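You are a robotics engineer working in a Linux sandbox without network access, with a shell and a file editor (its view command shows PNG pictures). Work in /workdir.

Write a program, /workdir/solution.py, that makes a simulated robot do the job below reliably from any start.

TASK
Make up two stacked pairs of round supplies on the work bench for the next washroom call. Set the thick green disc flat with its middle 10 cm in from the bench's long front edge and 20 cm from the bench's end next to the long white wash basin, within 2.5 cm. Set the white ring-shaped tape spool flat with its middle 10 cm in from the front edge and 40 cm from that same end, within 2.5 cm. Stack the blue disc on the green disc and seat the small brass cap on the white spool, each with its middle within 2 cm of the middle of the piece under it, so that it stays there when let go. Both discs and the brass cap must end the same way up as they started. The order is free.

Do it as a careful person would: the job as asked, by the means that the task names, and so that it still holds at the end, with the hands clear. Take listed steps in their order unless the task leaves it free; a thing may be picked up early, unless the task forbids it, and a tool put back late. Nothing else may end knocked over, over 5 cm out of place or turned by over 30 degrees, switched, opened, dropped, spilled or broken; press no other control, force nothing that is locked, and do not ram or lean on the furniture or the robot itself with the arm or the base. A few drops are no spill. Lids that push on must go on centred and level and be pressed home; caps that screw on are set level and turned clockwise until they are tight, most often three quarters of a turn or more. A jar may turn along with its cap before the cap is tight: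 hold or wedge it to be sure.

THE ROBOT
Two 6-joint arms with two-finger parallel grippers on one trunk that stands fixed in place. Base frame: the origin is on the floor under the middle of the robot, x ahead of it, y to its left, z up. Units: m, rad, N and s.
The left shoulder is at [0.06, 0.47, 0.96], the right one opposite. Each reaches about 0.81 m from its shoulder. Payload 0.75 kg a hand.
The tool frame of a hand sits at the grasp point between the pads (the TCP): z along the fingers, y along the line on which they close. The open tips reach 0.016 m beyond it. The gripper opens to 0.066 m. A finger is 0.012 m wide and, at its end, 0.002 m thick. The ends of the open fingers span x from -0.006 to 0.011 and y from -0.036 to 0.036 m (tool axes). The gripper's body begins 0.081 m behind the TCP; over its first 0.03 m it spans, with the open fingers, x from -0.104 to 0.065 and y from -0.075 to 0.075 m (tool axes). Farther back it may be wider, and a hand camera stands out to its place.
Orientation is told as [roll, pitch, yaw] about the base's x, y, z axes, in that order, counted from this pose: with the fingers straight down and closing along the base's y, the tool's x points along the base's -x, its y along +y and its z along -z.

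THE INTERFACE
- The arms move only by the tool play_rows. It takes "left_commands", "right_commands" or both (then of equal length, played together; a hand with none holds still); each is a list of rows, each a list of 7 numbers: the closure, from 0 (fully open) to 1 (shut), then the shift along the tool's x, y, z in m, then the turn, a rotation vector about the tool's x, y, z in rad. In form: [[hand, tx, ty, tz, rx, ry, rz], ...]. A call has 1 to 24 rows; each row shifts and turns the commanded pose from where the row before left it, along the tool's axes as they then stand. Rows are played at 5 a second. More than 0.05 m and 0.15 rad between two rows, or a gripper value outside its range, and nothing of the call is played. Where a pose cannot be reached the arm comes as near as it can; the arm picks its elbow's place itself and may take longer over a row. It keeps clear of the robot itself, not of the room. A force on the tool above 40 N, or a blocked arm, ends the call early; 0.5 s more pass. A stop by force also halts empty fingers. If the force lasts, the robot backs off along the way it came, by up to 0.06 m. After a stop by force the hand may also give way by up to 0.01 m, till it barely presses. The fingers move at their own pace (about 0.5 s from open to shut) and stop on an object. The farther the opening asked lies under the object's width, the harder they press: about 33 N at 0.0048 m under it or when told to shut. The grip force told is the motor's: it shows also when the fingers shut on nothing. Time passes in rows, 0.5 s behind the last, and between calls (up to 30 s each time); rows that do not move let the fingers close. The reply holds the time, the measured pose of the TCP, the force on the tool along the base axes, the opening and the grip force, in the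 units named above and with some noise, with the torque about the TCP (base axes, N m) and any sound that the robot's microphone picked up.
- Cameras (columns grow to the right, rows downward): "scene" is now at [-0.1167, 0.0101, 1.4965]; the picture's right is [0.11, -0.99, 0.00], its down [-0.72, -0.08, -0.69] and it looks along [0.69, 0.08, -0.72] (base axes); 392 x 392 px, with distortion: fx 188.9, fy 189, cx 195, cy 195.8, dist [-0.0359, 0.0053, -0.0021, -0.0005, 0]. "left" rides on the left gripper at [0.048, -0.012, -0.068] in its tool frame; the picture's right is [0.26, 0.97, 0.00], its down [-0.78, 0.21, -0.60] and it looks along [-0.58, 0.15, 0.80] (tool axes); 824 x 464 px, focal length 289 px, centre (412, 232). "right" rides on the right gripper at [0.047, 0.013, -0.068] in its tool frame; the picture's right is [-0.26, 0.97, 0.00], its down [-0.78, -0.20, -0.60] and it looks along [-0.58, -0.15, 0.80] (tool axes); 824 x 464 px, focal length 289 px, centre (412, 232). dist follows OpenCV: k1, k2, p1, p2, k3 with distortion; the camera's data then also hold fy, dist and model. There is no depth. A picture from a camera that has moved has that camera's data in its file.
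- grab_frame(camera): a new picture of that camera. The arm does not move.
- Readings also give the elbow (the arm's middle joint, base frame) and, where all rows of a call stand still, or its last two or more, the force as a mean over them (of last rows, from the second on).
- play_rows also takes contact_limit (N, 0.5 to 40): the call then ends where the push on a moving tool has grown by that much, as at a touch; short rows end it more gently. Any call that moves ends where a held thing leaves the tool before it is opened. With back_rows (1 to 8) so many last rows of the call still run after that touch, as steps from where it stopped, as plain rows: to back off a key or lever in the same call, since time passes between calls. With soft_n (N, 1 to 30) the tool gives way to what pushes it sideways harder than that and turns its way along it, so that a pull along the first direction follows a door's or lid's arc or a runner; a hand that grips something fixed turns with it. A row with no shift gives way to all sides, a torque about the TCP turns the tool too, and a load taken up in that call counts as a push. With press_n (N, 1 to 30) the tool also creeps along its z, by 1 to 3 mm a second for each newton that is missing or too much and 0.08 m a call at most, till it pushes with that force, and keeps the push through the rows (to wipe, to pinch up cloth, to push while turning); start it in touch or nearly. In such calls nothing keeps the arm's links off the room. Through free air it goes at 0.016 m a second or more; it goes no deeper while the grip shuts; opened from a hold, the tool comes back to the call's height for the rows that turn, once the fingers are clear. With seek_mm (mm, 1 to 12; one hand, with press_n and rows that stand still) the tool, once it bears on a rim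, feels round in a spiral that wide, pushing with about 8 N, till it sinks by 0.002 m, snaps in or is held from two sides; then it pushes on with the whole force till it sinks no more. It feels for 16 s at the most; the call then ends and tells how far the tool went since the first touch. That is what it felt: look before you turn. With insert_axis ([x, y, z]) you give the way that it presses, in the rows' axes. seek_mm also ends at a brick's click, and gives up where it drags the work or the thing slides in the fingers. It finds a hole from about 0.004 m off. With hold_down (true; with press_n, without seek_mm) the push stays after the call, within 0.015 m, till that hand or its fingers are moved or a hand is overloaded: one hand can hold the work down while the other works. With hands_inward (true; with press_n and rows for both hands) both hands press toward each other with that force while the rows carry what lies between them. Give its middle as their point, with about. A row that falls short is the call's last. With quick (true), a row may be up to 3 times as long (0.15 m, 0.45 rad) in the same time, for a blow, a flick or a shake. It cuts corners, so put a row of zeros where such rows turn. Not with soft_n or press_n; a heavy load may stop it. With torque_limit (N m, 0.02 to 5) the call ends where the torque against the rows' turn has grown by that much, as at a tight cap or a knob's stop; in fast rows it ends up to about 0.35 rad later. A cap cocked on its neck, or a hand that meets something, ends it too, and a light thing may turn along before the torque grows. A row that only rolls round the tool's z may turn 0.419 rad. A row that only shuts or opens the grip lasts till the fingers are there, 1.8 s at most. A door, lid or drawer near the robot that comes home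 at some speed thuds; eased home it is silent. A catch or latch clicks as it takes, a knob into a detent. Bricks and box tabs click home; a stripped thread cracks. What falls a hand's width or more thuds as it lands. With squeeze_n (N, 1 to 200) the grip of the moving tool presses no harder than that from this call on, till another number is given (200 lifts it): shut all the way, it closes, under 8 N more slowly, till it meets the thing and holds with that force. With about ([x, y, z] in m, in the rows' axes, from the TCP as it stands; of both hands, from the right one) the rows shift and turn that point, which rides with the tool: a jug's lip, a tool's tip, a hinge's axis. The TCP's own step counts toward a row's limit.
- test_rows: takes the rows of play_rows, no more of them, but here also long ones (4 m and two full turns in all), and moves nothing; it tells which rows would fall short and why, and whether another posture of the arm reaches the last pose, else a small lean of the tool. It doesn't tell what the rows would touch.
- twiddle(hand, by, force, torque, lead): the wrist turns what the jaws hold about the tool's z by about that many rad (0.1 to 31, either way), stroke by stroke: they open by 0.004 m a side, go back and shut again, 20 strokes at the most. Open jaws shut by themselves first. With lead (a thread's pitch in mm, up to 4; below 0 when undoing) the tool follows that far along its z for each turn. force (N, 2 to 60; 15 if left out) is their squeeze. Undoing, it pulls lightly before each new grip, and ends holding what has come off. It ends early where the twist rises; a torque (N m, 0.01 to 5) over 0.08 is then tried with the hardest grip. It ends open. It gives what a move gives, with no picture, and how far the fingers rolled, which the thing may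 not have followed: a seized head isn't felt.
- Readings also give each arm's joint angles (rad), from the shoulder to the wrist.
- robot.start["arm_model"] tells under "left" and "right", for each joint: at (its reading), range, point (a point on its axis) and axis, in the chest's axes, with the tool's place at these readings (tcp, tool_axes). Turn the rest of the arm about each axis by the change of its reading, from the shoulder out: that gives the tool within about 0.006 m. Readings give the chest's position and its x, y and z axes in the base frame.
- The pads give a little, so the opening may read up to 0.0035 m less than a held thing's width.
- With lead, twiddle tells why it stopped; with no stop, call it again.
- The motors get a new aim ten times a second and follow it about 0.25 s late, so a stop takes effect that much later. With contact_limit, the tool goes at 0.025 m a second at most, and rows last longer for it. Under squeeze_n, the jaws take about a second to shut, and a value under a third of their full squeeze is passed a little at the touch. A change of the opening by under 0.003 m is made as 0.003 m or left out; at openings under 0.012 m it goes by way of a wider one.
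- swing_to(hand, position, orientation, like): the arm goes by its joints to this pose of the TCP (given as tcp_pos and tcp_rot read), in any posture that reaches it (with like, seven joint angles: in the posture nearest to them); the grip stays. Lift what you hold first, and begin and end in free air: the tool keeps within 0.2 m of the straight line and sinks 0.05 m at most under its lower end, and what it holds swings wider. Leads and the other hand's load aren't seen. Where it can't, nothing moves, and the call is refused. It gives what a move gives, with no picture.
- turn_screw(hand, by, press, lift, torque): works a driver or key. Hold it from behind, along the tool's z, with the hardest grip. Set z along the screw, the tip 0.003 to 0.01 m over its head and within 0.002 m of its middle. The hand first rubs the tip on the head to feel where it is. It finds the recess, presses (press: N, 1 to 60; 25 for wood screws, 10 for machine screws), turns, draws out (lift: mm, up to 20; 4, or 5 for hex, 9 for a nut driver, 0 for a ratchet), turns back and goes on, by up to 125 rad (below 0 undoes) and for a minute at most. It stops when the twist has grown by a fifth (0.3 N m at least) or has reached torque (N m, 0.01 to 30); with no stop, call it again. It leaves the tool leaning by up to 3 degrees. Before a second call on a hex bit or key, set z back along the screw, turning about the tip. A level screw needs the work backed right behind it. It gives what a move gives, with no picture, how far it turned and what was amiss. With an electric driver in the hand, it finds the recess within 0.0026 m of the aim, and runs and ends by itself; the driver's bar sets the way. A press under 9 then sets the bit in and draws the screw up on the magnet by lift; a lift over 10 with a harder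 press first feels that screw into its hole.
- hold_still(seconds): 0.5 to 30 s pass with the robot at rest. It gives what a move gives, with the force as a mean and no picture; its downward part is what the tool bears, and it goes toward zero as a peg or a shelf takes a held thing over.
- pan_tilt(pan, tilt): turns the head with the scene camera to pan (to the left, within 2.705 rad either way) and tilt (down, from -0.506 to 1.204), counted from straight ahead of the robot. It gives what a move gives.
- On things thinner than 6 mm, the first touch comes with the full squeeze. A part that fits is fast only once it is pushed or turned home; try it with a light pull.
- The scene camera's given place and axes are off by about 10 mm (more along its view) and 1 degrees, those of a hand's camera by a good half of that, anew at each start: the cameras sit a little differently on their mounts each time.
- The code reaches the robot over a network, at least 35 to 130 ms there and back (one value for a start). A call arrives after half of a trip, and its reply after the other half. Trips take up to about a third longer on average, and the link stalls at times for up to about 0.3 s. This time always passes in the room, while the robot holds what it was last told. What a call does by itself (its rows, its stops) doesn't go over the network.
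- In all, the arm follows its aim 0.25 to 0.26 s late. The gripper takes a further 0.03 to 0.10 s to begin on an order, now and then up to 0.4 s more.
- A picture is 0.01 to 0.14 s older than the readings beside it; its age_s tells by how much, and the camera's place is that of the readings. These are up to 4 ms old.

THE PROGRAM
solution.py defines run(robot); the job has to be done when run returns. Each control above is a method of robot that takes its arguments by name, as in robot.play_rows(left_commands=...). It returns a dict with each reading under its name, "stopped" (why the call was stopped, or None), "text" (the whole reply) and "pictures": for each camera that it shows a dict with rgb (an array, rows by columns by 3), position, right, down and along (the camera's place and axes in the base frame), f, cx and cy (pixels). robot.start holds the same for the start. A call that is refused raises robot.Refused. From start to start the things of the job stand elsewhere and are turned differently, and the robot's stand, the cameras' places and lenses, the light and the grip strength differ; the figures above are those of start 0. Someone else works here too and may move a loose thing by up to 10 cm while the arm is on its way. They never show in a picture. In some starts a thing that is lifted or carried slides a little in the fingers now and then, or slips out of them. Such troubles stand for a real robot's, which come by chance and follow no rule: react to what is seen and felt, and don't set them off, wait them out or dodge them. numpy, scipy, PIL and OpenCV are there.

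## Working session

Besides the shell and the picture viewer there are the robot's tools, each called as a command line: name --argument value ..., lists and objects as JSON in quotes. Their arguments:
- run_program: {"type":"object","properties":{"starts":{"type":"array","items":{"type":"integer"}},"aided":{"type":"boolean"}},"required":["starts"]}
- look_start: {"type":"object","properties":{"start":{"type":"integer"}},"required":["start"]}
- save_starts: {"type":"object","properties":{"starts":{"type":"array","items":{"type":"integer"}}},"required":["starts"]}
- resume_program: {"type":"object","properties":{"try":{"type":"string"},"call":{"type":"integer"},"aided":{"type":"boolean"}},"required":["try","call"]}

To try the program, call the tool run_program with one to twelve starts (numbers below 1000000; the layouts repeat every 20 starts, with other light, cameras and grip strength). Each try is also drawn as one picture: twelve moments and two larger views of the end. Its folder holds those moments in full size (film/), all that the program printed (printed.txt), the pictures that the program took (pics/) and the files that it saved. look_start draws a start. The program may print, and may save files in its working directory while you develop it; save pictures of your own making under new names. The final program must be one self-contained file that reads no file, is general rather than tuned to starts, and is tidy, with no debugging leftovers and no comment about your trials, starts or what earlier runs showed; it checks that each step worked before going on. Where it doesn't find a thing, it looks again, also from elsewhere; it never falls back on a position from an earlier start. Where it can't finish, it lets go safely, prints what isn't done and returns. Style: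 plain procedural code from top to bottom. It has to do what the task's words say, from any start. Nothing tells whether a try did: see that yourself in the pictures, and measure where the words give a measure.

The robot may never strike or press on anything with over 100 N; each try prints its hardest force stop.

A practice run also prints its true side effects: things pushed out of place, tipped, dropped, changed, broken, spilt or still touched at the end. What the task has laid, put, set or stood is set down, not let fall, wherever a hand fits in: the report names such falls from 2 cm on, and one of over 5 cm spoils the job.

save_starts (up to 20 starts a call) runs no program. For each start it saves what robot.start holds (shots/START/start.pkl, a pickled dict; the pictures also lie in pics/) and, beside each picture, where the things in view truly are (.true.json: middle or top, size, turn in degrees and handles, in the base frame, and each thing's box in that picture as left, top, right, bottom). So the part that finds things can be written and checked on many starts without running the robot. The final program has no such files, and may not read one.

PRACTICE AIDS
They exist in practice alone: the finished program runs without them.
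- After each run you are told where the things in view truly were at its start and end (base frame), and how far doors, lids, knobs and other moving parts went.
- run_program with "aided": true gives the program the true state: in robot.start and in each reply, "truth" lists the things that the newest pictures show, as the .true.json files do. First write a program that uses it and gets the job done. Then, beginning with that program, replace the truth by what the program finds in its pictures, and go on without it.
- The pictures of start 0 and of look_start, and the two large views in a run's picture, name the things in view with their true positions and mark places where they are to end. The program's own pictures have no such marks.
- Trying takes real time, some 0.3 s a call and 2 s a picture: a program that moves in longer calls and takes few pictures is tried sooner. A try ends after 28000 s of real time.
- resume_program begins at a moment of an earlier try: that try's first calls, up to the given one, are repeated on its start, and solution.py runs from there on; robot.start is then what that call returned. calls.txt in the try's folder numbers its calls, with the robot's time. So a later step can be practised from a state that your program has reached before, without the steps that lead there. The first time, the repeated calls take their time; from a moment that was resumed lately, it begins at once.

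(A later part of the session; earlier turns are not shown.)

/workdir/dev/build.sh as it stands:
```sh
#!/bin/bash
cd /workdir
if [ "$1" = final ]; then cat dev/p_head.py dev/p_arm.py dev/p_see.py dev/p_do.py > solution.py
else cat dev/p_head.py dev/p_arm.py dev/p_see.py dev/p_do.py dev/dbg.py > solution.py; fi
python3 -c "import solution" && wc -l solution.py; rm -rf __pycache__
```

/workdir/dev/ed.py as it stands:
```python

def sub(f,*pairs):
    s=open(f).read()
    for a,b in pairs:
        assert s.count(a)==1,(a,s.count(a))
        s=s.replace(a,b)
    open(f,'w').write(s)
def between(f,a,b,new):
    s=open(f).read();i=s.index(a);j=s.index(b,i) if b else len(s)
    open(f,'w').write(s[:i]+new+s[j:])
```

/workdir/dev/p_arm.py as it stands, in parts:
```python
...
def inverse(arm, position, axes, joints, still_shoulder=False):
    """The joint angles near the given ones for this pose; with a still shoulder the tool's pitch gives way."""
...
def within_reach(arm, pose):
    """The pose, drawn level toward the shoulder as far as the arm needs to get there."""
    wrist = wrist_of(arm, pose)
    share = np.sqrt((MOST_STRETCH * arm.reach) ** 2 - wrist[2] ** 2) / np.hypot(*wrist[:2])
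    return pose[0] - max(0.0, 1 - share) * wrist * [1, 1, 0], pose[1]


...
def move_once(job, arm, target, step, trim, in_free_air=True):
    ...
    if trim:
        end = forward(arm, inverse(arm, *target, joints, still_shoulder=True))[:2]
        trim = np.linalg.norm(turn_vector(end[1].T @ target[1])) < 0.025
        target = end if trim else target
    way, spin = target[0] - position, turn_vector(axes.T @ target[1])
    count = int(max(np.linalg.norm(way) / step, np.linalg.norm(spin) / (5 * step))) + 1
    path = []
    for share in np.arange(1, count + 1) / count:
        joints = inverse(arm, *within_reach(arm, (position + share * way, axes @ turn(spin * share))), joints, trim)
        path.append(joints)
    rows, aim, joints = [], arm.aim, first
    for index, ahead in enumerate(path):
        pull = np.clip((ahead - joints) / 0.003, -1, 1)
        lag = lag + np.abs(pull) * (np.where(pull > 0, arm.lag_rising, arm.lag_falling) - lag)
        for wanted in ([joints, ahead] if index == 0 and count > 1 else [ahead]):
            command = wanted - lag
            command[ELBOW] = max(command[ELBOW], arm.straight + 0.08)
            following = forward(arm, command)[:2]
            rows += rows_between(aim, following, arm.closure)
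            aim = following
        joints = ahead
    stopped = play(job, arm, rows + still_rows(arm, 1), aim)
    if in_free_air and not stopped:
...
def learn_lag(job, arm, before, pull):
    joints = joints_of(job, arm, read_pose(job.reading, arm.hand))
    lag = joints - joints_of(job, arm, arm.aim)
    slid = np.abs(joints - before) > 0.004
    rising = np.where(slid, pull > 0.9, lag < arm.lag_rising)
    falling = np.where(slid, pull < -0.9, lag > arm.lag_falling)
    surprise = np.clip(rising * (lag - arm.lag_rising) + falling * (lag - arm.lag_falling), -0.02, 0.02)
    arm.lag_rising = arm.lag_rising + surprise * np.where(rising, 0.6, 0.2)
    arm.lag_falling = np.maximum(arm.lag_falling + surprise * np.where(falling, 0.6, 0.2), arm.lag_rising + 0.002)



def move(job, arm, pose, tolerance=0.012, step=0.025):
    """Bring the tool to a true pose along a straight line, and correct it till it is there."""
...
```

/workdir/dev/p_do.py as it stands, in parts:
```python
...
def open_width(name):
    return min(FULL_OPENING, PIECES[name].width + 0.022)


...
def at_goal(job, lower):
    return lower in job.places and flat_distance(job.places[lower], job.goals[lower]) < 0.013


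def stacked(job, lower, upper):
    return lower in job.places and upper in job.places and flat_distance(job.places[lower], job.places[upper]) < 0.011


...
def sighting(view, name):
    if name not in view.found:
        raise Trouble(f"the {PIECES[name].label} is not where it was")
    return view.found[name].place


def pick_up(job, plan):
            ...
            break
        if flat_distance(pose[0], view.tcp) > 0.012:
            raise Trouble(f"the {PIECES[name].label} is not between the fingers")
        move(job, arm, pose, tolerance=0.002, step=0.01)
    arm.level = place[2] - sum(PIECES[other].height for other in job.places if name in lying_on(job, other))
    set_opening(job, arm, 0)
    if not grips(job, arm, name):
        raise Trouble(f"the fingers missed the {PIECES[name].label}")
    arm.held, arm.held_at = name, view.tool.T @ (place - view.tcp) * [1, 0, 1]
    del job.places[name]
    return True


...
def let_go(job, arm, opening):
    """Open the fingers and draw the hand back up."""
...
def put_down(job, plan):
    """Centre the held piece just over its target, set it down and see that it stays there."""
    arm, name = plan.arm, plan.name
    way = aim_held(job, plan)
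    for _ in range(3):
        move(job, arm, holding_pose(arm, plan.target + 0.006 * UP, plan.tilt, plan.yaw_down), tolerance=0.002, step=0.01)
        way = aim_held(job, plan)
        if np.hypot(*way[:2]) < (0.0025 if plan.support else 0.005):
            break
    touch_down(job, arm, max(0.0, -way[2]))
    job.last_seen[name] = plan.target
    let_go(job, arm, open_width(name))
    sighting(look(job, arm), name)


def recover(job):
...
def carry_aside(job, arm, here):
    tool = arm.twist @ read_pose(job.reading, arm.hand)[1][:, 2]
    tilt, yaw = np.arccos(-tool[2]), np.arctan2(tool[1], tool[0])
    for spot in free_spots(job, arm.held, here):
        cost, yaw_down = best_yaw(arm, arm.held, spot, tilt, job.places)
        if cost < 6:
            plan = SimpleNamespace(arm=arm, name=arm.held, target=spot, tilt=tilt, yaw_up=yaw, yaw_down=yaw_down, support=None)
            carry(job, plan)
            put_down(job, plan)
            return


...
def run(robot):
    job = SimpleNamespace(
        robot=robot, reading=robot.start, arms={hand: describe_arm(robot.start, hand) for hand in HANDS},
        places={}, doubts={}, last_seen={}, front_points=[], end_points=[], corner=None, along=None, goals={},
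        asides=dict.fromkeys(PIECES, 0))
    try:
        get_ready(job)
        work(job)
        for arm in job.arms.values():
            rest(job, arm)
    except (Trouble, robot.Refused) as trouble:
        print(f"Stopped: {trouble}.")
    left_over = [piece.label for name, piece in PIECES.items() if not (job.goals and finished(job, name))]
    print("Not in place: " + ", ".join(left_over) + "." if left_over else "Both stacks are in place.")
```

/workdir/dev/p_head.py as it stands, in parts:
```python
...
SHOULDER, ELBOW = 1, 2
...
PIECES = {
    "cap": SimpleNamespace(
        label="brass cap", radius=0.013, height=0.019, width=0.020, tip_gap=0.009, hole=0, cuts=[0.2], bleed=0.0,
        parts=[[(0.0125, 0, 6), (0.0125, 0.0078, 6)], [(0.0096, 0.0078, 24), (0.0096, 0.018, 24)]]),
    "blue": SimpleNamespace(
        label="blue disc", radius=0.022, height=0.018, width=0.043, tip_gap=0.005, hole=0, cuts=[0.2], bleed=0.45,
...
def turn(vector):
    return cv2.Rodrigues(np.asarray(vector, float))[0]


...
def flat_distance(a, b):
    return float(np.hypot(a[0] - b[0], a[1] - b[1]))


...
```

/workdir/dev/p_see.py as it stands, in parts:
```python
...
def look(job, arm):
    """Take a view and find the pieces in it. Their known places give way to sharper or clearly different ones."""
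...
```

```bash
cd /workdir; python3 - <<'E'
import sys;sys.path.insert(0,'dev')
from ed import *
sub('dev/p_head.py',("[[(0.0125, 0, 6), (0.0125, 0.0078, 6)], [(0.0096, 0.0078, 24), (0.0096, 0.018, 24)]]","[[(0.0129, 0, 6), (0.0129, 0.008, 6)], [(0.0099, 0.008, 24), (0.0099, 0.0186, 24)]]"))
sub('dev/p_arm.py',("""        joints = inverse(arm, *within_reach(arm, (position + share * way, axes @ turn(spin * share))), joints, trim)
        path.append(joints)
""","""        ahead = inverse(arm, *within_reach(arm, (position + share * way, axes @ turn(spin * share))), joints, trim)
        path += list(np.linspace(joints, ahead, int(abs(ahead - joints)[ELBOW] / (5 * step)) + 2)[1:])
        joints = ahead
"""),("[joints, ahead] if index == 0 and count > 1 else","[joints, ahead] if index == 0 and len(path) > 1 else"),
("""arm.lag_rising + 0.002)



""","""arm.lag_rising + 0.002)


"""))
sub('dev/p_do.py',("""    return lower in job.places and flat_distance(job.places[lower], job.goals[lower]) < 0.013
""","""    \"\"\"Whether a lower piece stands at its goal; once it is set there, the two hands' views may differ a little.\"\"\"
    slack = 0.017 if lower in job.set_down else 0.008
    return lower in job.places and flat_distance(job.places[lower], job.goals[lower]) < slack
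"""),("job.places[upper]) < 0.011","job.places[upper]) < 0.013"),
("""    arm.held, arm.held_at = name, view.tool.T @ (place - view.tcp) * [1, 0, 1]
""","""    arm.held, arm.held_at = name, view.tool.T @ (place - view.tcp) * [1, 0, 1]
    job.set_down.discard(name)
"""),
("""    let_go(job, arm, open_width(name))
    sighting(look(job, arm), name)
""","""    let_go(job, arm, open_width(name))
    if flat_distance(sighting(look(job, arm), name), plan.target) < 0.008 and plan.final:
        job.set_down.add(name)
"""),
("""            plan = SimpleNamespace(arm=arm, name=arm.held, target=spot, tilt=tilt, yaw_up=yaw, yaw_down=yaw_down, support=None)
""","""            plan = SimpleNamespace(arm=arm, name=arm.held, target=spot, tilt=tilt, yaw_up=yaw, yaw_down=yaw_down,
                                   support=None, final=False)
"""),
("asides=dict.fromkeys(PIECES, 0))","asides=dict.fromkeys(PIECES, 0), set_down=set())"))
E
dev/build.sh
```

```text
1122 solution.py
```

run_program --starts '[0,1,2,3,4,5,6,7,9,10]' --aided true

```text
start 0: the program ran to its end; ended at 263 s after 158 calls; force stops 0; side effects: none; picture: runs/010_start0/film.png
truly, at the start (base frame, m): rim block middle [0.563, -0.231, 0.871], turned 148.0 degrees; thread tape spool middle [0.592, 0.421, 0.867], turned -105.0 degrees; cistern tablet middle [0.615, 0.074, 0.869], turned 67.0 degrees; brass stop end middle [0.582, 0.268, 0.869], turned 98.0 degrees
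truly, at the end (base frame, m): rim block middle [0.601, -0.063, 0.871], turned 161.0 degrees; thread tape spool middle [0.606, 0.137, 0.867], turned -132.0 degrees; cistern tablet middle [0.602, -0.063, 0.891], turned 83.0 degrees; brass stop end middle [0.607, 0.136, 0.884], turned 87.0 degrees
truly, parts that move: kitchen scale tare button slides from 0 (shut) to 2 (open) mm: -0 at the start, -0 to -0 on the way, -0 at the end; floor cleaner trigger turns from 0 (shut) to 20 (open) degrees: -0 at the start, -0 to -0 on the way, -0 at the end; glass cleaner trigger turns from 0 (shut) to 20 (open) degrees: -0 at the start, -0 to -0 on the way, -0 at the end; scrubber on-off key slides from 0 (shut) to 4 (open) mm: -0 at the start, -0 to -0 on the way, -0 at the end; scrubber brush turns from 0 (shut) to 360 (open) degrees: 0 at the start, 0 to 0 on the way, 0 at the end
Note: the white spool is not where it was.
Both stacks are in place.

start 1: the program ran to its end; ended at 540 s after 289 calls; force stops 1, the hardest at 40 N; side effects: none; picture: runs/010_start1/film.png
truly, at the start (base frame, m): rim block middle [0.635, -0.219, 0.871], turned 86.0 degrees; thread tape spool middle [0.578, 0.376, 0.867], turned -173.0 degrees; cistern tablet middle [0.603, -0.042, 0.869], turned -118.0 degrees; brass stop end middle [0.603, 0.239, 0.869], turned 93.0 degrees
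truly, at the end (base frame, m): rim block middle [0.601, -0.113, 0.871], turned 88.0 degrees; thread tape spool middle [0.605, 0.084, 0.867], turned 167.0 degrees; cistern tablet middle [0.603, -0.105, 0.891], turned -135.0 degrees; brass stop end middle [0.605, 0.083, 0.884], turned 81.0 degrees
truly, parts that move: floor cleaner trigger turns from 0 (shut) to 20 (open) degrees: -0 at the start, -0 to -0 on the way, -0 at the end; kitchen scale tare button slides from 0 (shut) to 2 (open) mm: -0 at the start, -0 to -0 on the way, -0 at the end; glass cleaner trigger turns from 0 (shut) to 20 (open) degrees: -0 at the start, -0 to -0 on the way, -0 at the end; scrubber on-off key slides from 0 (shut) to 4 (open) mm: -0 at the start, -0 to -0 on the way, -0 at the end; scrubber brush turns from 0 (shut) to 360 (open) degrees: 0 at the start, 0 to 0 on the way, 0 at the end
Note: the green disc slipped out of the right hand.
Note: the blue disc slipped out of the right hand.
Note: the white spool is not where it was.
Note: the white spool is not where it was.
Note: the white spool is not where it was.
Note: the white spool is not where it was.
Note: the brass cap is not where it was.
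Note: the white spool is not where it was.
Note: the white spool is not where it was.
Note: the white spool is not where it was.
Note: the white spool is not where it was.
Both stacks are in place.

start 2: the program ran to its end; ended at 196 s after 110 calls; force stops 0; side effects: none; picture: runs/010_start2/film.png
truly, at the start (base frame, m): rim block middle [0.653, -0.339, 0.871], turned -1.0 degrees; thread tape spool middle [0.581, 0.205, 0.867], turned 88.0 degrees; cistern tablet middle [0.53, -0.207, 0.869], turned 130.0 degrees; brass stop end middle [0.552, 0.092, 0.869], turned 133.0 degrees
truly, at the end (base frame, m): rim block middle [0.596, -0.157, 0.871], turned 16.0 degrees; thread tape spool middle [0.598, 0.039, 0.867], turned 75.0 degrees; cistern tablet middle [0.598, -0.155, 0.891], turned 132.0 degrees; brass stop end middle [0.6, 0.038, 0.884], turned 132.0 degrees
truly, parts that move: floor cleaner trigger turns from 0 (shut) to 20 (open) degrees: -0 at the start, -0 to -0 on the way, -0 at the end; kitchen scale tare button slides from 0 (shut) to 2 (open) mm: -0 at the start, -0 to -0 on the way, -0 at the end; glass cleaner trigger turns from 0 (shut) to 20 (open) degrees: -0 at the start, -0 to -0 on the way, -0 at the end
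Both stacks are in place.

start 3: the program ran to its end; ended at 293 s after 170 calls; force stops 0; side effects: none; picture: runs/010_start3/film.png
truly, at the start (base frame, m): rim block middle [0.645, -0.182, 0.871], turned 100.0 degrees; thread tape spool middle [0.553, 0.407, 0.867], turned 73.0 degrees; cistern tablet middle [0.6, 0.073, 0.869], turned 162.0 degrees; brass stop end middle [0.549, 0.272, 0.869], turned -47.0 degrees
truly, at the end (base frame, m): rim block middle [0.599, -0.061, 0.871], turned 114.0 degrees; thread tape spool middle [0.599, 0.139, 0.867], turned 41.0 degrees; cistern tablet middle [0.602, -0.059, 0.891], turned 133.0 degrees; brass stop end middle [0.602, 0.138, 0.884], turned -62.0 degrees
truly, parts that move: kitchen scale tare button slides from 0 (shut) to 2 (open) mm: -0 at the start, -0 to -0 on the way, -0 at the end; floor cleaner trigger turns from 0 (shut) to 20 (open) degrees: -0 at the start, -0 to -0 on the way, -0 at the end; glass cleaner trigger turns from 0 (shut) to 20 (open) degrees: -0 at the start, -0 to -0 on the way, -0 at the end; scrubber brush turns from 0 (shut) to 360 (open) degrees: 0 at the start, 0 to 0 on the way, 0 at the end
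Note: the blue disc slipped out of the left hand.
Note: the blue disc slipped out of the right hand.
Both stacks are in place.

start 4: the program ran to its end; ended at 267 s after 161 calls; force stops 0; side effects: none; picture: runs/010_start4/film.png
truly, at the start (base frame, m): rim block middle [0.53, -0.173, 0.871], turned -141.0 degrees; thread tape spool middle [0.563, 0.418, 0.867], turned 44.0 degrees; cistern tablet middle [0.617, 0.024, 0.869], turned -22.0 degrees; brass stop end middle [0.583, 0.311, 0.869], turned 19.0 degrees; hygiene swab middle [0.76, -0.143, 0.865], turned 180.0 degrees
truly, at the end (base frame, m): rim block middle [0.605, -0.058, 0.871], turned -137.0 degrees; thread tape spool middle [0.605, 0.144, 0.867], turned 19.0 degrees; cistern tablet middle [0.606, -0.059, 0.891], turned -34.0 degrees; brass stop end middle [0.607, 0.143, 0.884], turned 4.0 degrees
truly, parts that move: kitchen scale tare button slides from 0 (shut) to 2 (open) mm: -0 at the start, -0 to -0 on the way, -0 at the end; floor cleaner trigger turns from 0 (shut) to 20 (open) degrees: -0 at the start, -0 to -0 on the way, -0 at the end; glass cleaner trigger turns from 0 (shut) to 20 (open) degrees: -0 at the start, -0 to -0 on the way, -0 at the end; scrubber on-off key slides from 0 (shut) to 4 (open) mm: -0 at the start, -0 to -0 on the way, -0 at the end; scrubber brush turns from 0 (shut) to 360 (open) degrees: 0 at the start, 0 to 0 on the way, 0 at the end
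Note: the white spool is not where it was.
Both stacks are in place.

start 5: the program ran to its end; ended at 206 s after 116 calls; force stops 0; side effects: none; picture: runs/010_start5/film.png
truly, at the start (base frame, m): rim block middle [0.687, -0.15, 0.871], turned 150.0 degrees; work bench top [0.877, 0.5, 0.86], turned -90.0 degrees; thread tape spool middle [0.584, 0.247, 0.867], turned 134.0 degrees; cistern tablet middle [0.53, 0.001, 0.869], turned 7.0 degrees; brass stop end middle [0.565, 0.164, 0.869], turned 52.0 degrees
truly, at the end (base frame, m): rim block middle [0.605, -0.119, 0.871], turned 157.0 degrees; thread tape spool middle [0.604, 0.093, 0.867], turned 123.0 degrees; cistern tablet middle [0.605, -0.12, 0.891], turned -7.0 degrees; brass stop end middle [0.608, 0.091, 0.884], turned 47.0 degrees
truly, parts that move: floor cleaner trigger turns from 0 (shut) to 20 (open) degrees: -0 at the start, -0 to -0 on the way, -0 at the end; kitchen scale tare button slides from 0 (shut) to 2 (open) mm: -0 at the start, -0 to -0 on the way, -0 at the end; glass cleaner trigger turns from 0 (shut) to 20 (open) degrees: -0 at the start, -0 to -0 on the way, -0 at the end; sprayer relief button slides from 0 (shut) to 4 (open) mm: -0 at the start, -0 to -0 on the way, -0 at the end
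Both stacks are in place.

start 6: the program ran to its end; ended at 242 s after 138 calls; force stops 0; side effects: none; picture: runs/010_start6/film.png
truly, at the start (base frame, m): rim block middle [0.651, -0.147, 0.871], turned 32.0 degrees; thread tape spool middle [0.572, 0.341, 0.867], turned 94.0 degrees; cistern tablet middle [0.535, 0.161, 0.869], turned -39.0 degrees; brass stop end middle [0.55, 0.276, 0.869], turned -30.0 degrees
truly, at the end (base frame, m): rim block middle [0.6, -0.055, 0.871], turned 40.0 degrees; thread tape spool middle [0.6, 0.143, 0.867], turned 108.0 degrees; cistern tablet middle [0.6, -0.056, 0.891], turned -57.0 degrees; brass stop end middle [0.599, 0.142, 0.884], turned -58.0 degrees
truly, parts that move: kitchen scale tare button slides from 0 (shut) to 2 (open) mm: -0 at the start, -0 to -0 on the way, -0 at the end; floor cleaner trigger turns from 0 (shut) to 20 (open) degrees: -0 at the start, -0 to -0 on the way, -0 at the end; glass cleaner trigger turns from 0 (shut) to 20 (open) degrees: -0 at the start, -0 to -0 on the way, -0 at the end
Both stacks are in place.

start 7: the program ran to its end; ended at 222 s after 121 calls; force stops 0; side effects: none; picture: runs/010_start7/film.png
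truly, at the start (base frame, m): rim block middle [0.58, -0.254, 0.871], turned -157.0 degrees; work bench top [0.877, 0.5, 0.86], turned -90.0 degrees; thread tape spool middle [0.615, 0.332, 0.867], turned 7.0 degrees; cistern tablet middle [0.528, 0.009, 0.869], turned 130.0 degrees; brass stop end middle [0.587, 0.157, 0.869], turned -101.0 degrees
truly, at the end (base frame, m): rim block middle [0.602, -0.109, 0.871], turned -146.0 degrees; thread tape spool middle [0.604, 0.085, 0.867], turned -13.0 degrees; cistern tablet middle [0.602, -0.108, 0.891], turned 119.0 degrees; brass stop end middle [0.606, 0.085, 0.884], turned -123.0 degrees
truly, parts that move: floor cleaner trigger turns from 0 (shut) to 20 (open) degrees: -0 at the start, -0 to -0 on the way, -0 at the end; kitchen scale tare button slides from 0 (shut) to 2 (open) mm: -0 at the start, -0 to -0 on the way, -0 at the end; glass cleaner trigger turns from 0 (shut) to 20 (open) degrees: -0 at the start, -0 to -0 on the way, -0 at the end; scrubber brush turns from 0 (shut) to 360 (open) degrees: 0 at the start, 0 to 0 on the way, 0 at the end; scrubber on-off key slides from 0 (shut) to 4 (open) mm: -0 at the start, -0 to -0 on the way, -0 at the end
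Both stacks are in place.

start 9: the program ran to its end; ended at 248 s after 137 calls; force stops 0; side effects: none; picture: runs/010_start9/film.png
truly, at the start (base frame, m): rim block middle [0.602, -0.168, 0.871], turned 151.0 degrees; thread tape spool middle [0.562, 0.294, 0.867], turned 74.0 degrees; cistern tablet middle [0.664, 0.03, 0.869], turned 115.0 degrees; brass stop end middle [0.56, 0.229, 0.869], turned -51.0 degrees
truly, at the end (base frame, m): rim block middle [0.602, -0.06, 0.871], turned 160.0 degrees; thread tape spool middle [0.601, 0.143, 0.867], turned 81.0 degrees; cistern tablet middle [0.602, -0.06, 0.891], turned 119.0 degrees; brass stop end middle [0.602, 0.142, 0.884], turned -59.0 degrees
truly, parts that move: kitchen scale tare button slides from 0 (shut) to 2 (open) mm: -0 at the start, -0 to -0 on the way, -0 at the end; floor cleaner trigger turns from 0 (shut) to 20 (open) degrees: -0 at the start, -0 to -0 on the way, -0 at the end; glass cleaner trigger turns from 0 (shut) to 20 (open) degrees: -0 at the start, -0 to -0 on the way, -0 at the end
Note: the blue disc slipped out of the left hand.
Both stacks are in place.

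start 10: the program ran to its end; ended at 213 s after 120 calls; force stops 0; side effects: none; picture: runs/010_start10/film.png
truly, at the start (base frame, m): rim block middle [0.629, -0.309, 0.871], turned 49.0 degrees; thread tape spool middle [0.553, 0.171, 0.867], turned -110.0 degrees; cistern tablet middle [0.639, -0.082, 0.869], turned -32.0 degrees; brass stop end middle [0.564, 0.099, 0.869], turned 154.0 degrees
truly, at the end (base frame, m): rim block middle [0.6, -0.159, 0.871], turned 61.0 degrees; thread tape spool middle [0.599, 0.04, 0.867], turned -118.0 degrees; cistern tablet middle [0.6, -0.158, 0.891], turned -50.0 degrees; brass stop end middle [0.601, 0.039, 0.884], turned 152.0 degrees
truly, parts that move: floor cleaner trigger turns from 0 (shut) to 20 (open) degrees: -0 at the start, -0 to -0 on the way, -0 at the end; kitchen scale tare button slides from 0 (shut) to 2 (open) mm: -0 at the start, -0 to -0 on the way, -0 at the end; glass cleaner trigger turns from 0 (shut) to 20 (open) degrees: -0 at the start, -0 to -0 on the way, -0 at the end; sprayer relief button slides from 0 (shut) to 4 (open) mm: -0 at the start, -0 to -0 on the way, -0 at the end
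Both stacks are in place.
```

```bash
cd /workdir; grep -v "opening\|dq \[" runs/010_start1/trace.txt | cut -c1-230 | sed -n '14,140p'
```

```text
        LOOK 3 r tw [ 0.5 -0.  -1.5] eye 0.99  |green [ 630 -225  861][-5 -6  1] 0.98 d8
        bench [509.1 500.1 511.5 497.5] [-309.1 -316.6] {'green': array([ 601.4, -113.6,  861.5]), 'spool': array([606.2,  86.3, 861.5])}
PLAN ('green', 'right', array([ 630.3, -224.6,  861.2]), array([ 601.4, -113.6,  861.5]), None, 'tilt 25 yaw 23 33 cost 0.6')
   34.6 move r [ 607.  -234.6  948.9]  err [-0.1  1.  -3.4] elb 1.14 F [-21.4, -8.6, -2.8] op 0.066  
        LOOK 4 r tw [ 1.  -0.8 -1.4] eye 0.99  |blue [607 -43 858][ 4 -1 -2] 0.93 d6 |green [ 625 -133  859][ 3 -1 -1] 0.91 d4
   37.7 move r [ 607.  -234.6  948.9] trim err [1.1 0.4 0.3] elb 1.13 F [-21.0, -9.3, -5.1] op 0.066  
PLAN ('green', 'right', array([ 625.2, -133.3,  858.9]), array([ 601.4, -113.6,  861.5]), None, 'tilt 30 yaw 31 33 cost 0.7')
   39.6 move r [ 599.5 -148.7  946.3]  err [-1.3 -2.4 -0.5] elb 1.03 F [-21.3, -12.6, -2.2] op 0.066  
        LOOK 5 r tw [ 1.2 -0.5 -1.4] eye 0.99  |blue [607 -43 858][ 4 -1 -2] 0.98 d4 |green [ 625 -134  859][ 3 -2 -1] 0.98 d3
   44.0 move r [ 613.  -140.9  908.8]  err [-1.1  1.2 -0.6] elb 0.97 F [-21.8, -13.8, -0.8] op 0.066  
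        LOOK 6 r tw [ 1.2 -0.7 -1.5] eye 0.99  |blue [607 -43 858][ 4 -1 -2] 0.87 d4 |green [ 625 -134  858][ 3 -2 -2] 0.97 d2
   46.5 move r [ 621.1 -136.2  880.8]  err [ 0.7  2.1 -0.5] elb 0.92 F [-20.6, -11.6, 0.9] op 0.066  
        LOOK 7 r tw [ 1.2 -0.8 -1.4] eye 0.99  |blue [607 -43 858][ 4 -1 -2] 0.77 d4 |green [ 626 -134  858][ 4 -2 -2] 0.86 d2
   51.4 move r [ 619.4 -136.6  911.5]  err [-1.2  0.3 -9.7] elb 0.90 F [3.2, 1.6, 1.2] op 0.0 stopped in row 6 (right hand): the held thing left the tool; the comma 
PRINT Note: the green disc slipped out of the right hand.
   54.8 move r [ 614.1 -139.1  930.5]  err [1.3 1.2 6.2] elb 0.87 F [-1.2, 0.0, -9.5] op 0.0504  
   56.4 move r [ 597.4 -149.2  966.8]  err [-1.  -1.2  3.2] elb 0.97 F [24.5, 15.3, 1.7] op 0.0504  
   62.9 move r [ 360. -380. 1120.]  err [-4.2  0.1  8.9] elb 1.76 F [10.3, 4.3, 4.3] op 0.066  
   65.1 move l [ 400.  240. 1100.]  err [ 1.4 -2.2 -1.1] elb 1.58 F [-9.1, 8.8, -7.1] op 0.066  
        LOOK 8 l tw [ 0.8 -2.1 -5.9] eye 0.98  |cap [610 242 859][ 7  3 -1] 0.99 d9 |blue [610 -38 861][7 4 1] 0.99 d11 |spool [585 379 861][7 3 1] 0.96 d9 |green [ 625 -133  860][7 3 0] 0.96 d12
   68.7 move l [ 360.  380. 1120.]  err [ 1.2  0.  -0.9] elb 1.76 F [11.6, -4.6, 6.5] op 0.066  
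   71.3 move r [ 420. -220. 1060.]  err [-4.3  0.2  8.8] elb 1.58 F [-9.9, -11.1, -6.6] op 0.066  
        LOOK 9 r tw [ 1.4 -0.9 -1.1] eye 0.99  |cap [610 243 856][ 7  4 -4] 0.98 d15 |blue [608 -44 859][ 5 -2 -1] 0.90 d9 |green [ 621 -138  861][ 3 -2  1] 0.97 d8
PLAN ('green', 'right', array([ 621.5, -137.9,  860.7]), array([ 601.4, -113.6,  861.5]), None, 'tilt 30 yaw 31 33 cost 0.7')
   75.2 move r [ 595.7 -153.2  948.2]  err [-0.5 -0.8  2.4] elb 1.06 F [-22.7, -13.9, -4.6] op 0.066  
        LOOK 10 r tw [ 1.2 -0.9 -1.2] eye 0.99  |blue [607 -43 857][ 4 -1 -3] 0.98 d4 |green [ 622 -137  859][ 4 -1 -1] 0.97 d3
   79.4 move r [ 609.6 -144.   908.7]  err [ 2.7 -0.1  4.5] elb 0.99 F [-23.0, -11.6, -0.4] op 0.066  
   80.4 move r [ 609.6 -144.   908.7] trim err [ 4.  -0.2  4. ] elb 0.99 F [6.7, 3.2, 5.9] op 0.066  
   81.4 move r [ 609.6 -144.   908.7] trim err [-0.7 -2.3 -2.7] elb 1.00 F [7.4, 4.7, 4.3] op 0.066  
   82.4 move r [ 609.6 -144.   908.7] trim err [-1.3 -0.7 -3. ] elb 1.00 F [-10.4, -7.4, 0.2] op 0.066  
   83.5 move r [ 609.6 -144.   908.7] trim err [-1.3 -0.6 -3. ] elb 1.00 F [-3.7, -2.4, 0.4] op 0.066  
   84.5 move r [ 609.6 -144.   908.7] trim err [-0.4  0.4 -0.3] elb 0.99 F [-21.8, -11.9, -3.9] op 0.066  
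        LOOK 11 r tw [ 1.2 -0.7 -1.4] eye 0.99  |blue [607 -43 858][ 4 -1 -2] 0.86 d4 |green [ 622 -137  858][ 4 -1 -2] 0.96 d2
   86.9 move r [ 617.4 -139.7  880.7]  err [1.7 0.8 1.7] elb 0.97 F [-20.5, -11.2, 1.2] op 0.066  
        LOOK 12 r tw [ 1.2 -0.8 -1.4] eye 0.99  |blue [607 -43 858][ 4 -1 -2] 0.76 d4 |green [ 622 -137  858][ 4 -1 -2] 0.88 d2
   91.3 move r [ 617.2 -141.3  913.2]  err [ -2.4  -1.  -16.1] elb 0.93 F [-2.5, -0.7, -9.1] op 0.0494  
   92.7 move r [ 617.2 -141.3  913.2]  err [ 1.1 -0.4 -5.1] elb 0.92 F [1.8, 0.8, -7.7] op 0.0494  
   93.7 move r [ 617.2 -141.3  913.2] trim err [-1.5  0.7 -0.3] elb 0.90 F [-3.8, -1.7, -8.4] op 0.0494  
   95.8 move r [ 598.8 -115.3  912.9]  err [0.3 0.3 0.3] elb 0.94 F [28.1, 17.8, 0.0] op 0.0473  
        LOOK 13 r tw [ 1.4 -0.7 -1.8] eye 0.99  |green [ 598 -118  886][ 4 -2 -2] 0.89 d1 |blue [608 -43 858][ 5 -1 -2] 0.82 d4 held_at [15.4 -0.1 21.8]
   98.8 move r [ 603.4 -112.2  890.3]  err [0.9 0.  4.5] elb 0.93 F [-21.8, -13.3, -0.1] op 0.0473  
   99.8 move r [ 603.4 -112.2  890.3] trim err [2.8 0.3 4.3] elb 0.93 F [1.7, 2.7, 5.6] op 0.0473  
  100.9 move r [ 603.4 -112.2  890.3] trim err [ 1.2 -0.2  0.3] elb 0.94 F [-2.5, -2.2, 3.3] op 0.0473  
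        LOOK 14 r tw [ 1.4 -0.6 -1.9] eye 0.99  |green [ 603 -115  862][ 4 -2 -3] 0.91 d1 |blue [608 -43 857][ 5 -1 -3] 0.71 d4 held_at [15.6 -0.1 21.7]
  103.4 move r [ 604.6 -112.4  881.8] TOUCH [ 1.4  1.1 -5.1] err [1.4 1.1 3.7] elb 0.95 F [4.8, 3.5, 7.5] op 0.0473  
        relax [ 0.3 -0.1 -0.1] [-4.4, -2.5, -2.3] 
  107.4 move r [ 602.4 -115.   915.9]  err [-1.3 -0.8 -3.8] elb 0.95 F [-1.4, -0.4, -7.9] op 0.066  
  109.0 move r [ 585.2 -126.3  952.3]  err [-0.2  0.3  0.6] elb 1.02 F [22.9, 15.2, -0.8] op 0.066  
        LOOK 15 r tw [ 1.3 -0.6 -1.4] eye 0.99  |cap [608 239 857][ 5  0 -3] 0.77 d14 |blue [607 -43 857][ 4 -1 -3] 0.97 d4 |green [ 605 -114  858][ 3 -1 -2] 0.96 d3
PLAN ('spool', 'left', array([585.1, 378.9, 860.7]), array([606.2,  86.3, 861.5]), None, 'tilt 30 yaw -10 -35 cost 1.2')
  115.8 move r [ 360. -380. 1120.]  err [-5.1 -1.6  6.2] elb 1.78 F [12.1, 4.8, 7.0] op 0.066  
  119.0 move l [555.6 384.  945.6]  err [ 0.5  2.2 -1.9] elb 1.71 F [-14.8, 2.7, -0.4] op 0.066  
        LOOK 16 l tw [ 2.  -2.4 -4.8] eye 0.98  |cap [610 238 858][ 7 -1 -2] 0.99 d6 |spool [582 377 861][4 1 1] 0.97 d4
  123.3 move l [567.8 379.2 908.1]  err [0.9 0.4 0.2] elb 1.71 F [-5.0, 0.2, 3.0] op 0.066  
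        LOOK 17 l tw [ 2.  -2.4 -5.1] eye 0.98  |cap [607 238 859][ 4 -1 -1] 0.98 d5 |spool [581 376 860][3 0 0] 0.97 d3
  125.8 move l [576.4 376.8 880. ]  err [ 1.2 -2.3 -0.7] elb 1.70 F [-14.0, 4.1, 3.0] op 0.066  
        LOOK 18 l tw [ 2.  -2.5 -5.4] eye 0.98  |cap [607 238 859][ 4 -1 -1] 0.85 d5 |spool [582 376 860][4 0 0] 0.94 d2
  129.9 move l [574.1 374.8 912.2]  err [-1.3 -1.2 -8.5] elb 1.67 F [-1.0, -0.4, -9.0] op 0.0406  
  130.9 move l [574.1 374.8 912.2] trim err [-0.1 -0.3 -3.1] elb 1.67 F [9.5, -2.0, -4.2] op 0.0406  
  136.4 move l [603.4  88.3 911.8]  err [-0.6 -3.5  3.6] elb 0.76 F [-23.9, 17.7, -3.4] op 0.0398  
        LOOK 19 l tw [ 0.7 -3.4 -4.8] eye 0.98  |spool [601  85 897][2 3 3] 0.66 d1 |blue [609 -41 859][ 6  1 -1] 0.94 d5 |green [ 609 -114  859][ 7 -1 -1] 0.89 d6 held_at [12.   0.1 14.9]
  138.8 move l [608.5  84.6 884.5]  err [1.  1.2 1.1] elb 0.69 F [-18.6, 13.2, 0.2] op 0.0398  
        LOOK 20 l tw [ 0.6 -3.1 -4.5] eye 0.98  |spool [610  85 866][4 1 1] 0.91 d1 |blue [610 -40 860][7 2 0] 0.79 d5 held_at [ 9.7  0.1 18.2]
  141.2 move l [609.5  85.8 875.5] TOUCH [ 2.5 -1.6 -5.2] err [ 2.5 -1.6  4.9] elb 0.70 F [6.8, -4.9, 7.9] op 0.0398  
        relax [ 0.8 -0.4  1.5] [-12.9, 7.3, 0.3] 
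  145.1 move l [609.4  86.7 910.6]  err [ -0.    0.9 -13. ] elb 0.68 F [-1.8, 0.5, -7.9] op 0.065  
  146.5 move l [609.4  86.7 910.6]  err [ 0.1 -1.6 -2. ] elb 0.68 F [30.1, -21.4, 0.4] op 0.065  
  148.2 move l [592.8  98.7 947. ]  err [ 1.4 -0.6 -0.1] elb 0.82 F [25.0, -16.9, 0.8] op 0.065  
        LOOK 21 l tw [ 0.8 -3.3 -4.7] eye 1.00  |blue [609 -41 859][ 6  1 -1] 0.91 d5 |spool [614  83 860][4 1 0] 0.97 d4 |green [ 609 -113  858][ 7  0 -2] 0.88 d7
PLAN ('spool', 'left', array([614.4,  83.3, 859.8]), array([606.2,  86.3, 861.5]), None, 'tilt 35 yaw -35 -35 cost 1.6')
  152.2 move l [586.2 103.  944.4] trim err [ 1.5 -0.8  1.7] elb 1.02 F [23.7, -16.0, 1.6] op 0.065  
        LOOK 22 l tw [ 1.1 -3.5 -4.5] eye 1.00  |blue [609 -41 859][ 6  1 -1] 0.93 d6 |spool [614  83 860][4 1 0] 0.98 d4 |green [ 608 -113  859][ 6  0 -1] 0.94 d7
  156.5 move l [601.2  92.7 906.1]  err [-0.8  0.4  2.5] elb 0.96 F [-20.2, 13.2, -1.6] op 0.065  
        LOOK 23 l tw [ 1.  -3.5 -4.5] eye 1.00  |blue [608 -39 860][5 3 0] 0.84 d6 |spool [614  83 860][4 1 0] 0.98 d3 |green [ 608 -112  859][ 6  1 -1] 0.75 d8
  159.6 move l [609.7  86.4 879.1]  err [2.  0.5 1.8] elb 0.88 F [-21.9, 16.1, -0.2] op 0.065  
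        LOOK 24 l tw [ 0.8 -3.7 -5. ] eye 1.00  |blue [608 -44 859][ 5 -2 -1] 0.70 d11 |spool [614  83 860][4 1 0] 0.97 d2
  163.6 move l [609.4  88.1 901.7]  err [-0.8  0.8 -5.5] elb 0.86 F [0.0, 0.8, -7.8] op 0.0398  
  164.7 move l [609.4  88.1 901.7] trim err [0.  0.2 1.7] elb 0.84 F [-2.5, 2.0, -7.3] op 0.0398  
  165.8 move l [603.2  88.4 901.8] trim err [ 2.  -1.2  3.8] elb 0.89 F [25.6, -17.4, -1.2] op 0.0398  
        LOOK 25 l tw [ 1.  -3.6 -5. ] eye 1.00  |spool [608  85 885][4 1 0] 0.83 d1 |blue [608 -41 859][ 5  1 -1] 0.95 d5 |green [ 607 -114  858][ 5 -1 -2] 0.91 d6 held_at [10.1  0.  19.4]
  167.8 move l [603.8  87.9 887.4]  err [-0.1 -1.2  4.6] elb 0.93 F [3.4, -3.1, 5.2] op 0.0398  
  168.8 move l [603.8  87.9 887.4] trim err [ 0.7 -0.1 -0.3] elb 0.95 F [1.6, -1.8, 4.8] op 0.0398  
        LOOK 26 l tw [ 1.  -3.6 -4.9] eye 1.00  |spool [607  86 866][4 2 0] 0.93 d1 |blue [608 -40 860][5 2 0] 0.85 d5 |green [ 607 -112  859][ 5  1 -1] 0.78 d7 held_at [10.4  0.  19. ]
  171.1 move l [604.5  87.8 876.5] TOUCH [ 0.8  0.  -6.2] err [0.8 0.  4.4] elb 0.96 F [5.7, -4.9, 8.2] op 0.0398  
        relax [ 0.1  0.  -0.5] [21.0, -15.2, 2.5] 
  175.2 move l [600.1  91.5 908.1]  err [-2.3  0.9 -0.4] elb 0.99 F [18.6, -12.9, -3.3] op 0.0647  
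  176.8 move l [580.8 105.  945. ]  err [-1.   1.8 -4. ] elb 1.10 F [19.5, -15.1, -0.7] op 0.0647  
        LOOK 27 l tw [ 0.9 -3.6 -4.8] eye 1.00  |blue [608 -41 860][5 1 0] 0.90 d6 |spool [609  85 860][4 1 0] 0.98 d4 |green [ 607 -113  859][ 5  0 -1] 0.88 d7
PLAN ('blue', 'right', array([608. , -40.9, 859.5]), array([ 605. , -114.3,  880.4]), 'green', 'tilt 35 yaw 53 33 cost 7.5')
  183.5 move l [ 360.  380. 1120.]  err [-5.7  1.3  0.6] elb 1.76 F [1.5, -1.5, -7.6] op 0.0647  
  188.7 move r [587.3 -68.4 945.6]  err [-1.  -1.  -1.7] elb 0.81 F [-26.1, -17.6, -3.9] op 0.066  
        LOOK 28 r tw [ 1.4 -0.6 -1.6] eye 0.99  |blue [606 -43 858][ 3 -1 -2] 0.98 d3 |spool [608  83 858][ 3 -1 -2] 0.68 d9 |green [ 605 -113  859][ 3  0 -1] 0.75 d3
  193.1 move r [596.8 -55.4 906.1]  err [ 1.  -1.9  0.7] elb 0.74 F [-19.4, -13.5, 1.2] op 0.066  
        LOOK 29 r tw [ 1.5 -0.5 -2. ] eye 0.99  |blue [606 -43 858][ 3 -1 -2] 0.98 d2
  195.7 move r [602.9 -47.4 879.1]  err [0.9 0.3 0.7] elb 0.66 F [-24.9, -18.3, -0.1] op 0.066  
        LOOK 30 r tw [ 1.3 -0.6 -1.7] eye 0.99  |blue [607 -43 857][ 4 -1 -3] 0.91 d2 |spool [608  83 858][ 3 -1 -2] 0.60 d10
  199.8 move r [600.7 -50.2 916. ]  err [-0.   0.5 -7.1] elb 0.61 F [0.9, 0.5, -8.3] op 0.0411  
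  200.8 move r [600.7 -50.2 916. ] trim err [-0.1  0.2  5.5] elb 0.59 F [27.9, 18.8, 0.5] op 0.0411  
  202.0 move r [600.7 -50.2 916. ] trim err [-1.  -0.9 -5.7] elb 0.63 F [-6.8, -4.6, -2.0] op 0.0411 stopped in row 2 (right hand): the force on the tool passed its limit  
  203.0 move r [600.7 -50.2 916. ] trim err [-0.3 -0.4 -3.3] elb 0.62 F [-16.7, -12.2, -7.1] op 0.0411  
  206.3 move r [ 600.4 -117.3  916.1]  err [ 1.  -0.6  1.8] elb 1.08 F [10.5, 6.0, 2.4] op 0.0 stopped in row 10 (right hand): the held thing left the tool; the comm 
PRINT Note: the blue disc slipped out of the right hand.
  210.1 move r [ 596.5 -121.   946.1]  err [0.7 0.6 5.1] elb 1.05 F [-3.1, -1.2, -9.6] op 0.0497  
  211.7 move r [ 577.2 -133.7  982.9]  err [1.1 1.5 2.7] elb 1.13 F [21.3, 15.1, 1.4] op 0.0497  
  218.2 move r [ 360. -380. 1120.]  err [-4.5 -0.3  5.5] elb 1.78 F [11.5, 5.0, 6.9] op 0.0658  
  220.8 move l [ 400.  240. 1100.]  err [ 1.3  1.  -5. ] elb 1.57 F [-6.2, 5.0, -2.9] op 0.0647  
        LOOK 31 l tw [ 0.6 -2.1 -5.8] eye 1.00  |cap [610 242 859][ 7  3 -1] 0.96 d9 |blue [ 610 -102  882][7 3 0] 0.94 d12 |spool [611  88 861][6 4 1] 0.99 d10 |green [ 609 -110  860][8 3 0] 0.83 d12
  223.9 move l [ 360.  380. 1120.]  err [-2.7 -0.6 -0.8] elb 1.77 F [10.2, -5.0, 4.7] op 0.0647  
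  226.5 move r [ 420. -220. 1060.]  err [-0.2  0.7  0.5] elb 1.58 F [-10.7, -9.9, -4.8] op 0.0658  
        LOOK 32 r tw [ 1.4 -0.7 -1.1] eye 0.99  |cap [610 245 856][ 7  6 -4] 0.97 d15 |blue [ 606 -107  881][ 3 -2 -1] 1.00 d8 |spool [609  83 858][ 4 -1 -2] 0.74 d12 |green [ 606 -115  859][ 5 -2 -1] 0.85 d9
PLAN ('cap', 'left', array([610.5, 242. , 858.7]), array([610.8,  87.5, 875.1]), 'spool', 'tilt 35 yaw -22 -35 cost 1.5')
  229.8 move r [ 360. -380. 1120.]  err [-1.9  2.   3.4] elb 1.77 F [11.9, 4.8, 7.5] op 0.0658  
  233.5 move l [578.7 255.2 948.8]  err [ 1.7  1.2 -3.9] elb 1.51 F [-14.1, 6.8, -1.1] op 0.0647  
        LOOK 33 l tw [ 1.9 -2.3 -5.1] eye 1.00  |cap [607 239 858][ 4  0 -2] 1.00 d4 |spool [607  85 859][ 2  1 -1] 0.99 d6
  238.0 move l [592.3 245.4 909.9]  err [ 0.2 -2.9 -1.5] elb 1.49 F [-14.5, 6.8, 1.2] op 0.0419  
  239.0 move l [592.3 245.4 909.9] trim err [ 1.2  2.2 -0.7] elb 1.48 F [-13.0, 5.0, -1.0] op 0.0419  
        LOOK 34 l tw [ 1.8 -2.  -5. ] eye 1.00  |cap [607 239 858][ 4  0 -2] 0.99 d3 |spool [608  84 858][ 3  0 -2] 0.99 d6
  241.7 move l [601.8 241.5 883.1]  err [-1.  -2.6 -0.4] elb 1.48 F [-11.6, 6.4, 3.7] op 0.0419  
        LOOK 35 l tw [ 2.  -3.  -4.7] eye 1.00  |cap [607 239 859][ 4  0 -1] 0.94 d2
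  246.0 move l [596.9 240.  911.6]  err [ -0.4   0.5 -12.8] elb 1.45 F [-0.9, -1.1, -9.1] op 0.019  
  247.4 move l [596.9 240.  911.6]  err [ 0.2 -0.4 -5.7] elb 1.45 F [16.2, -6.9, -4.2] op 0.019  
  248.4 move l [596.9 240.  911.6] trim err [ 0.4 -0.3 -2.3] elb 1.45 F [13.1, -4.6, -5.8] op 0.019  
  251.6 move l [606.8  90.4 911.7]  err [-1.6 -4.1  1.6] elb 0.90 F [-22.1, 16.5, -1.7] op 0.019  
        LOOK 36 l tw [ 1.1 -3.5 -4.4] eye 1.00  |cap [610  83 889][ 5  1 -1] 0.89 d1 |blue [ 610 -105  880][ 7  0 -2] 0.95 d6 |spool [609  85 860][4 1 0] 0.91 d3 |green [ 609 -116  858][ 8 -3 -2] 0.85 d6 held_at [10.1  0.  23.4]
  253.5 move l [605.1  87.8 905. ] trim err [ 2.4 -1.3  6. ] elb 0.91 F [5.9, -3.5, 4.6] op 0.019  
  254.5 move l [605.1  87.8 905. ] trim err [ 2.2 -0.8  4. ] elb 0.91 F [-2.3, 2.9, 1.8] op 0.019  
  255.5 move l [605.1  87.8 905. ] trim err [-1.9 -1.1 -2.6] elb 0.93 F [-4.7, 3.7, 1.6] op 0.019  
```

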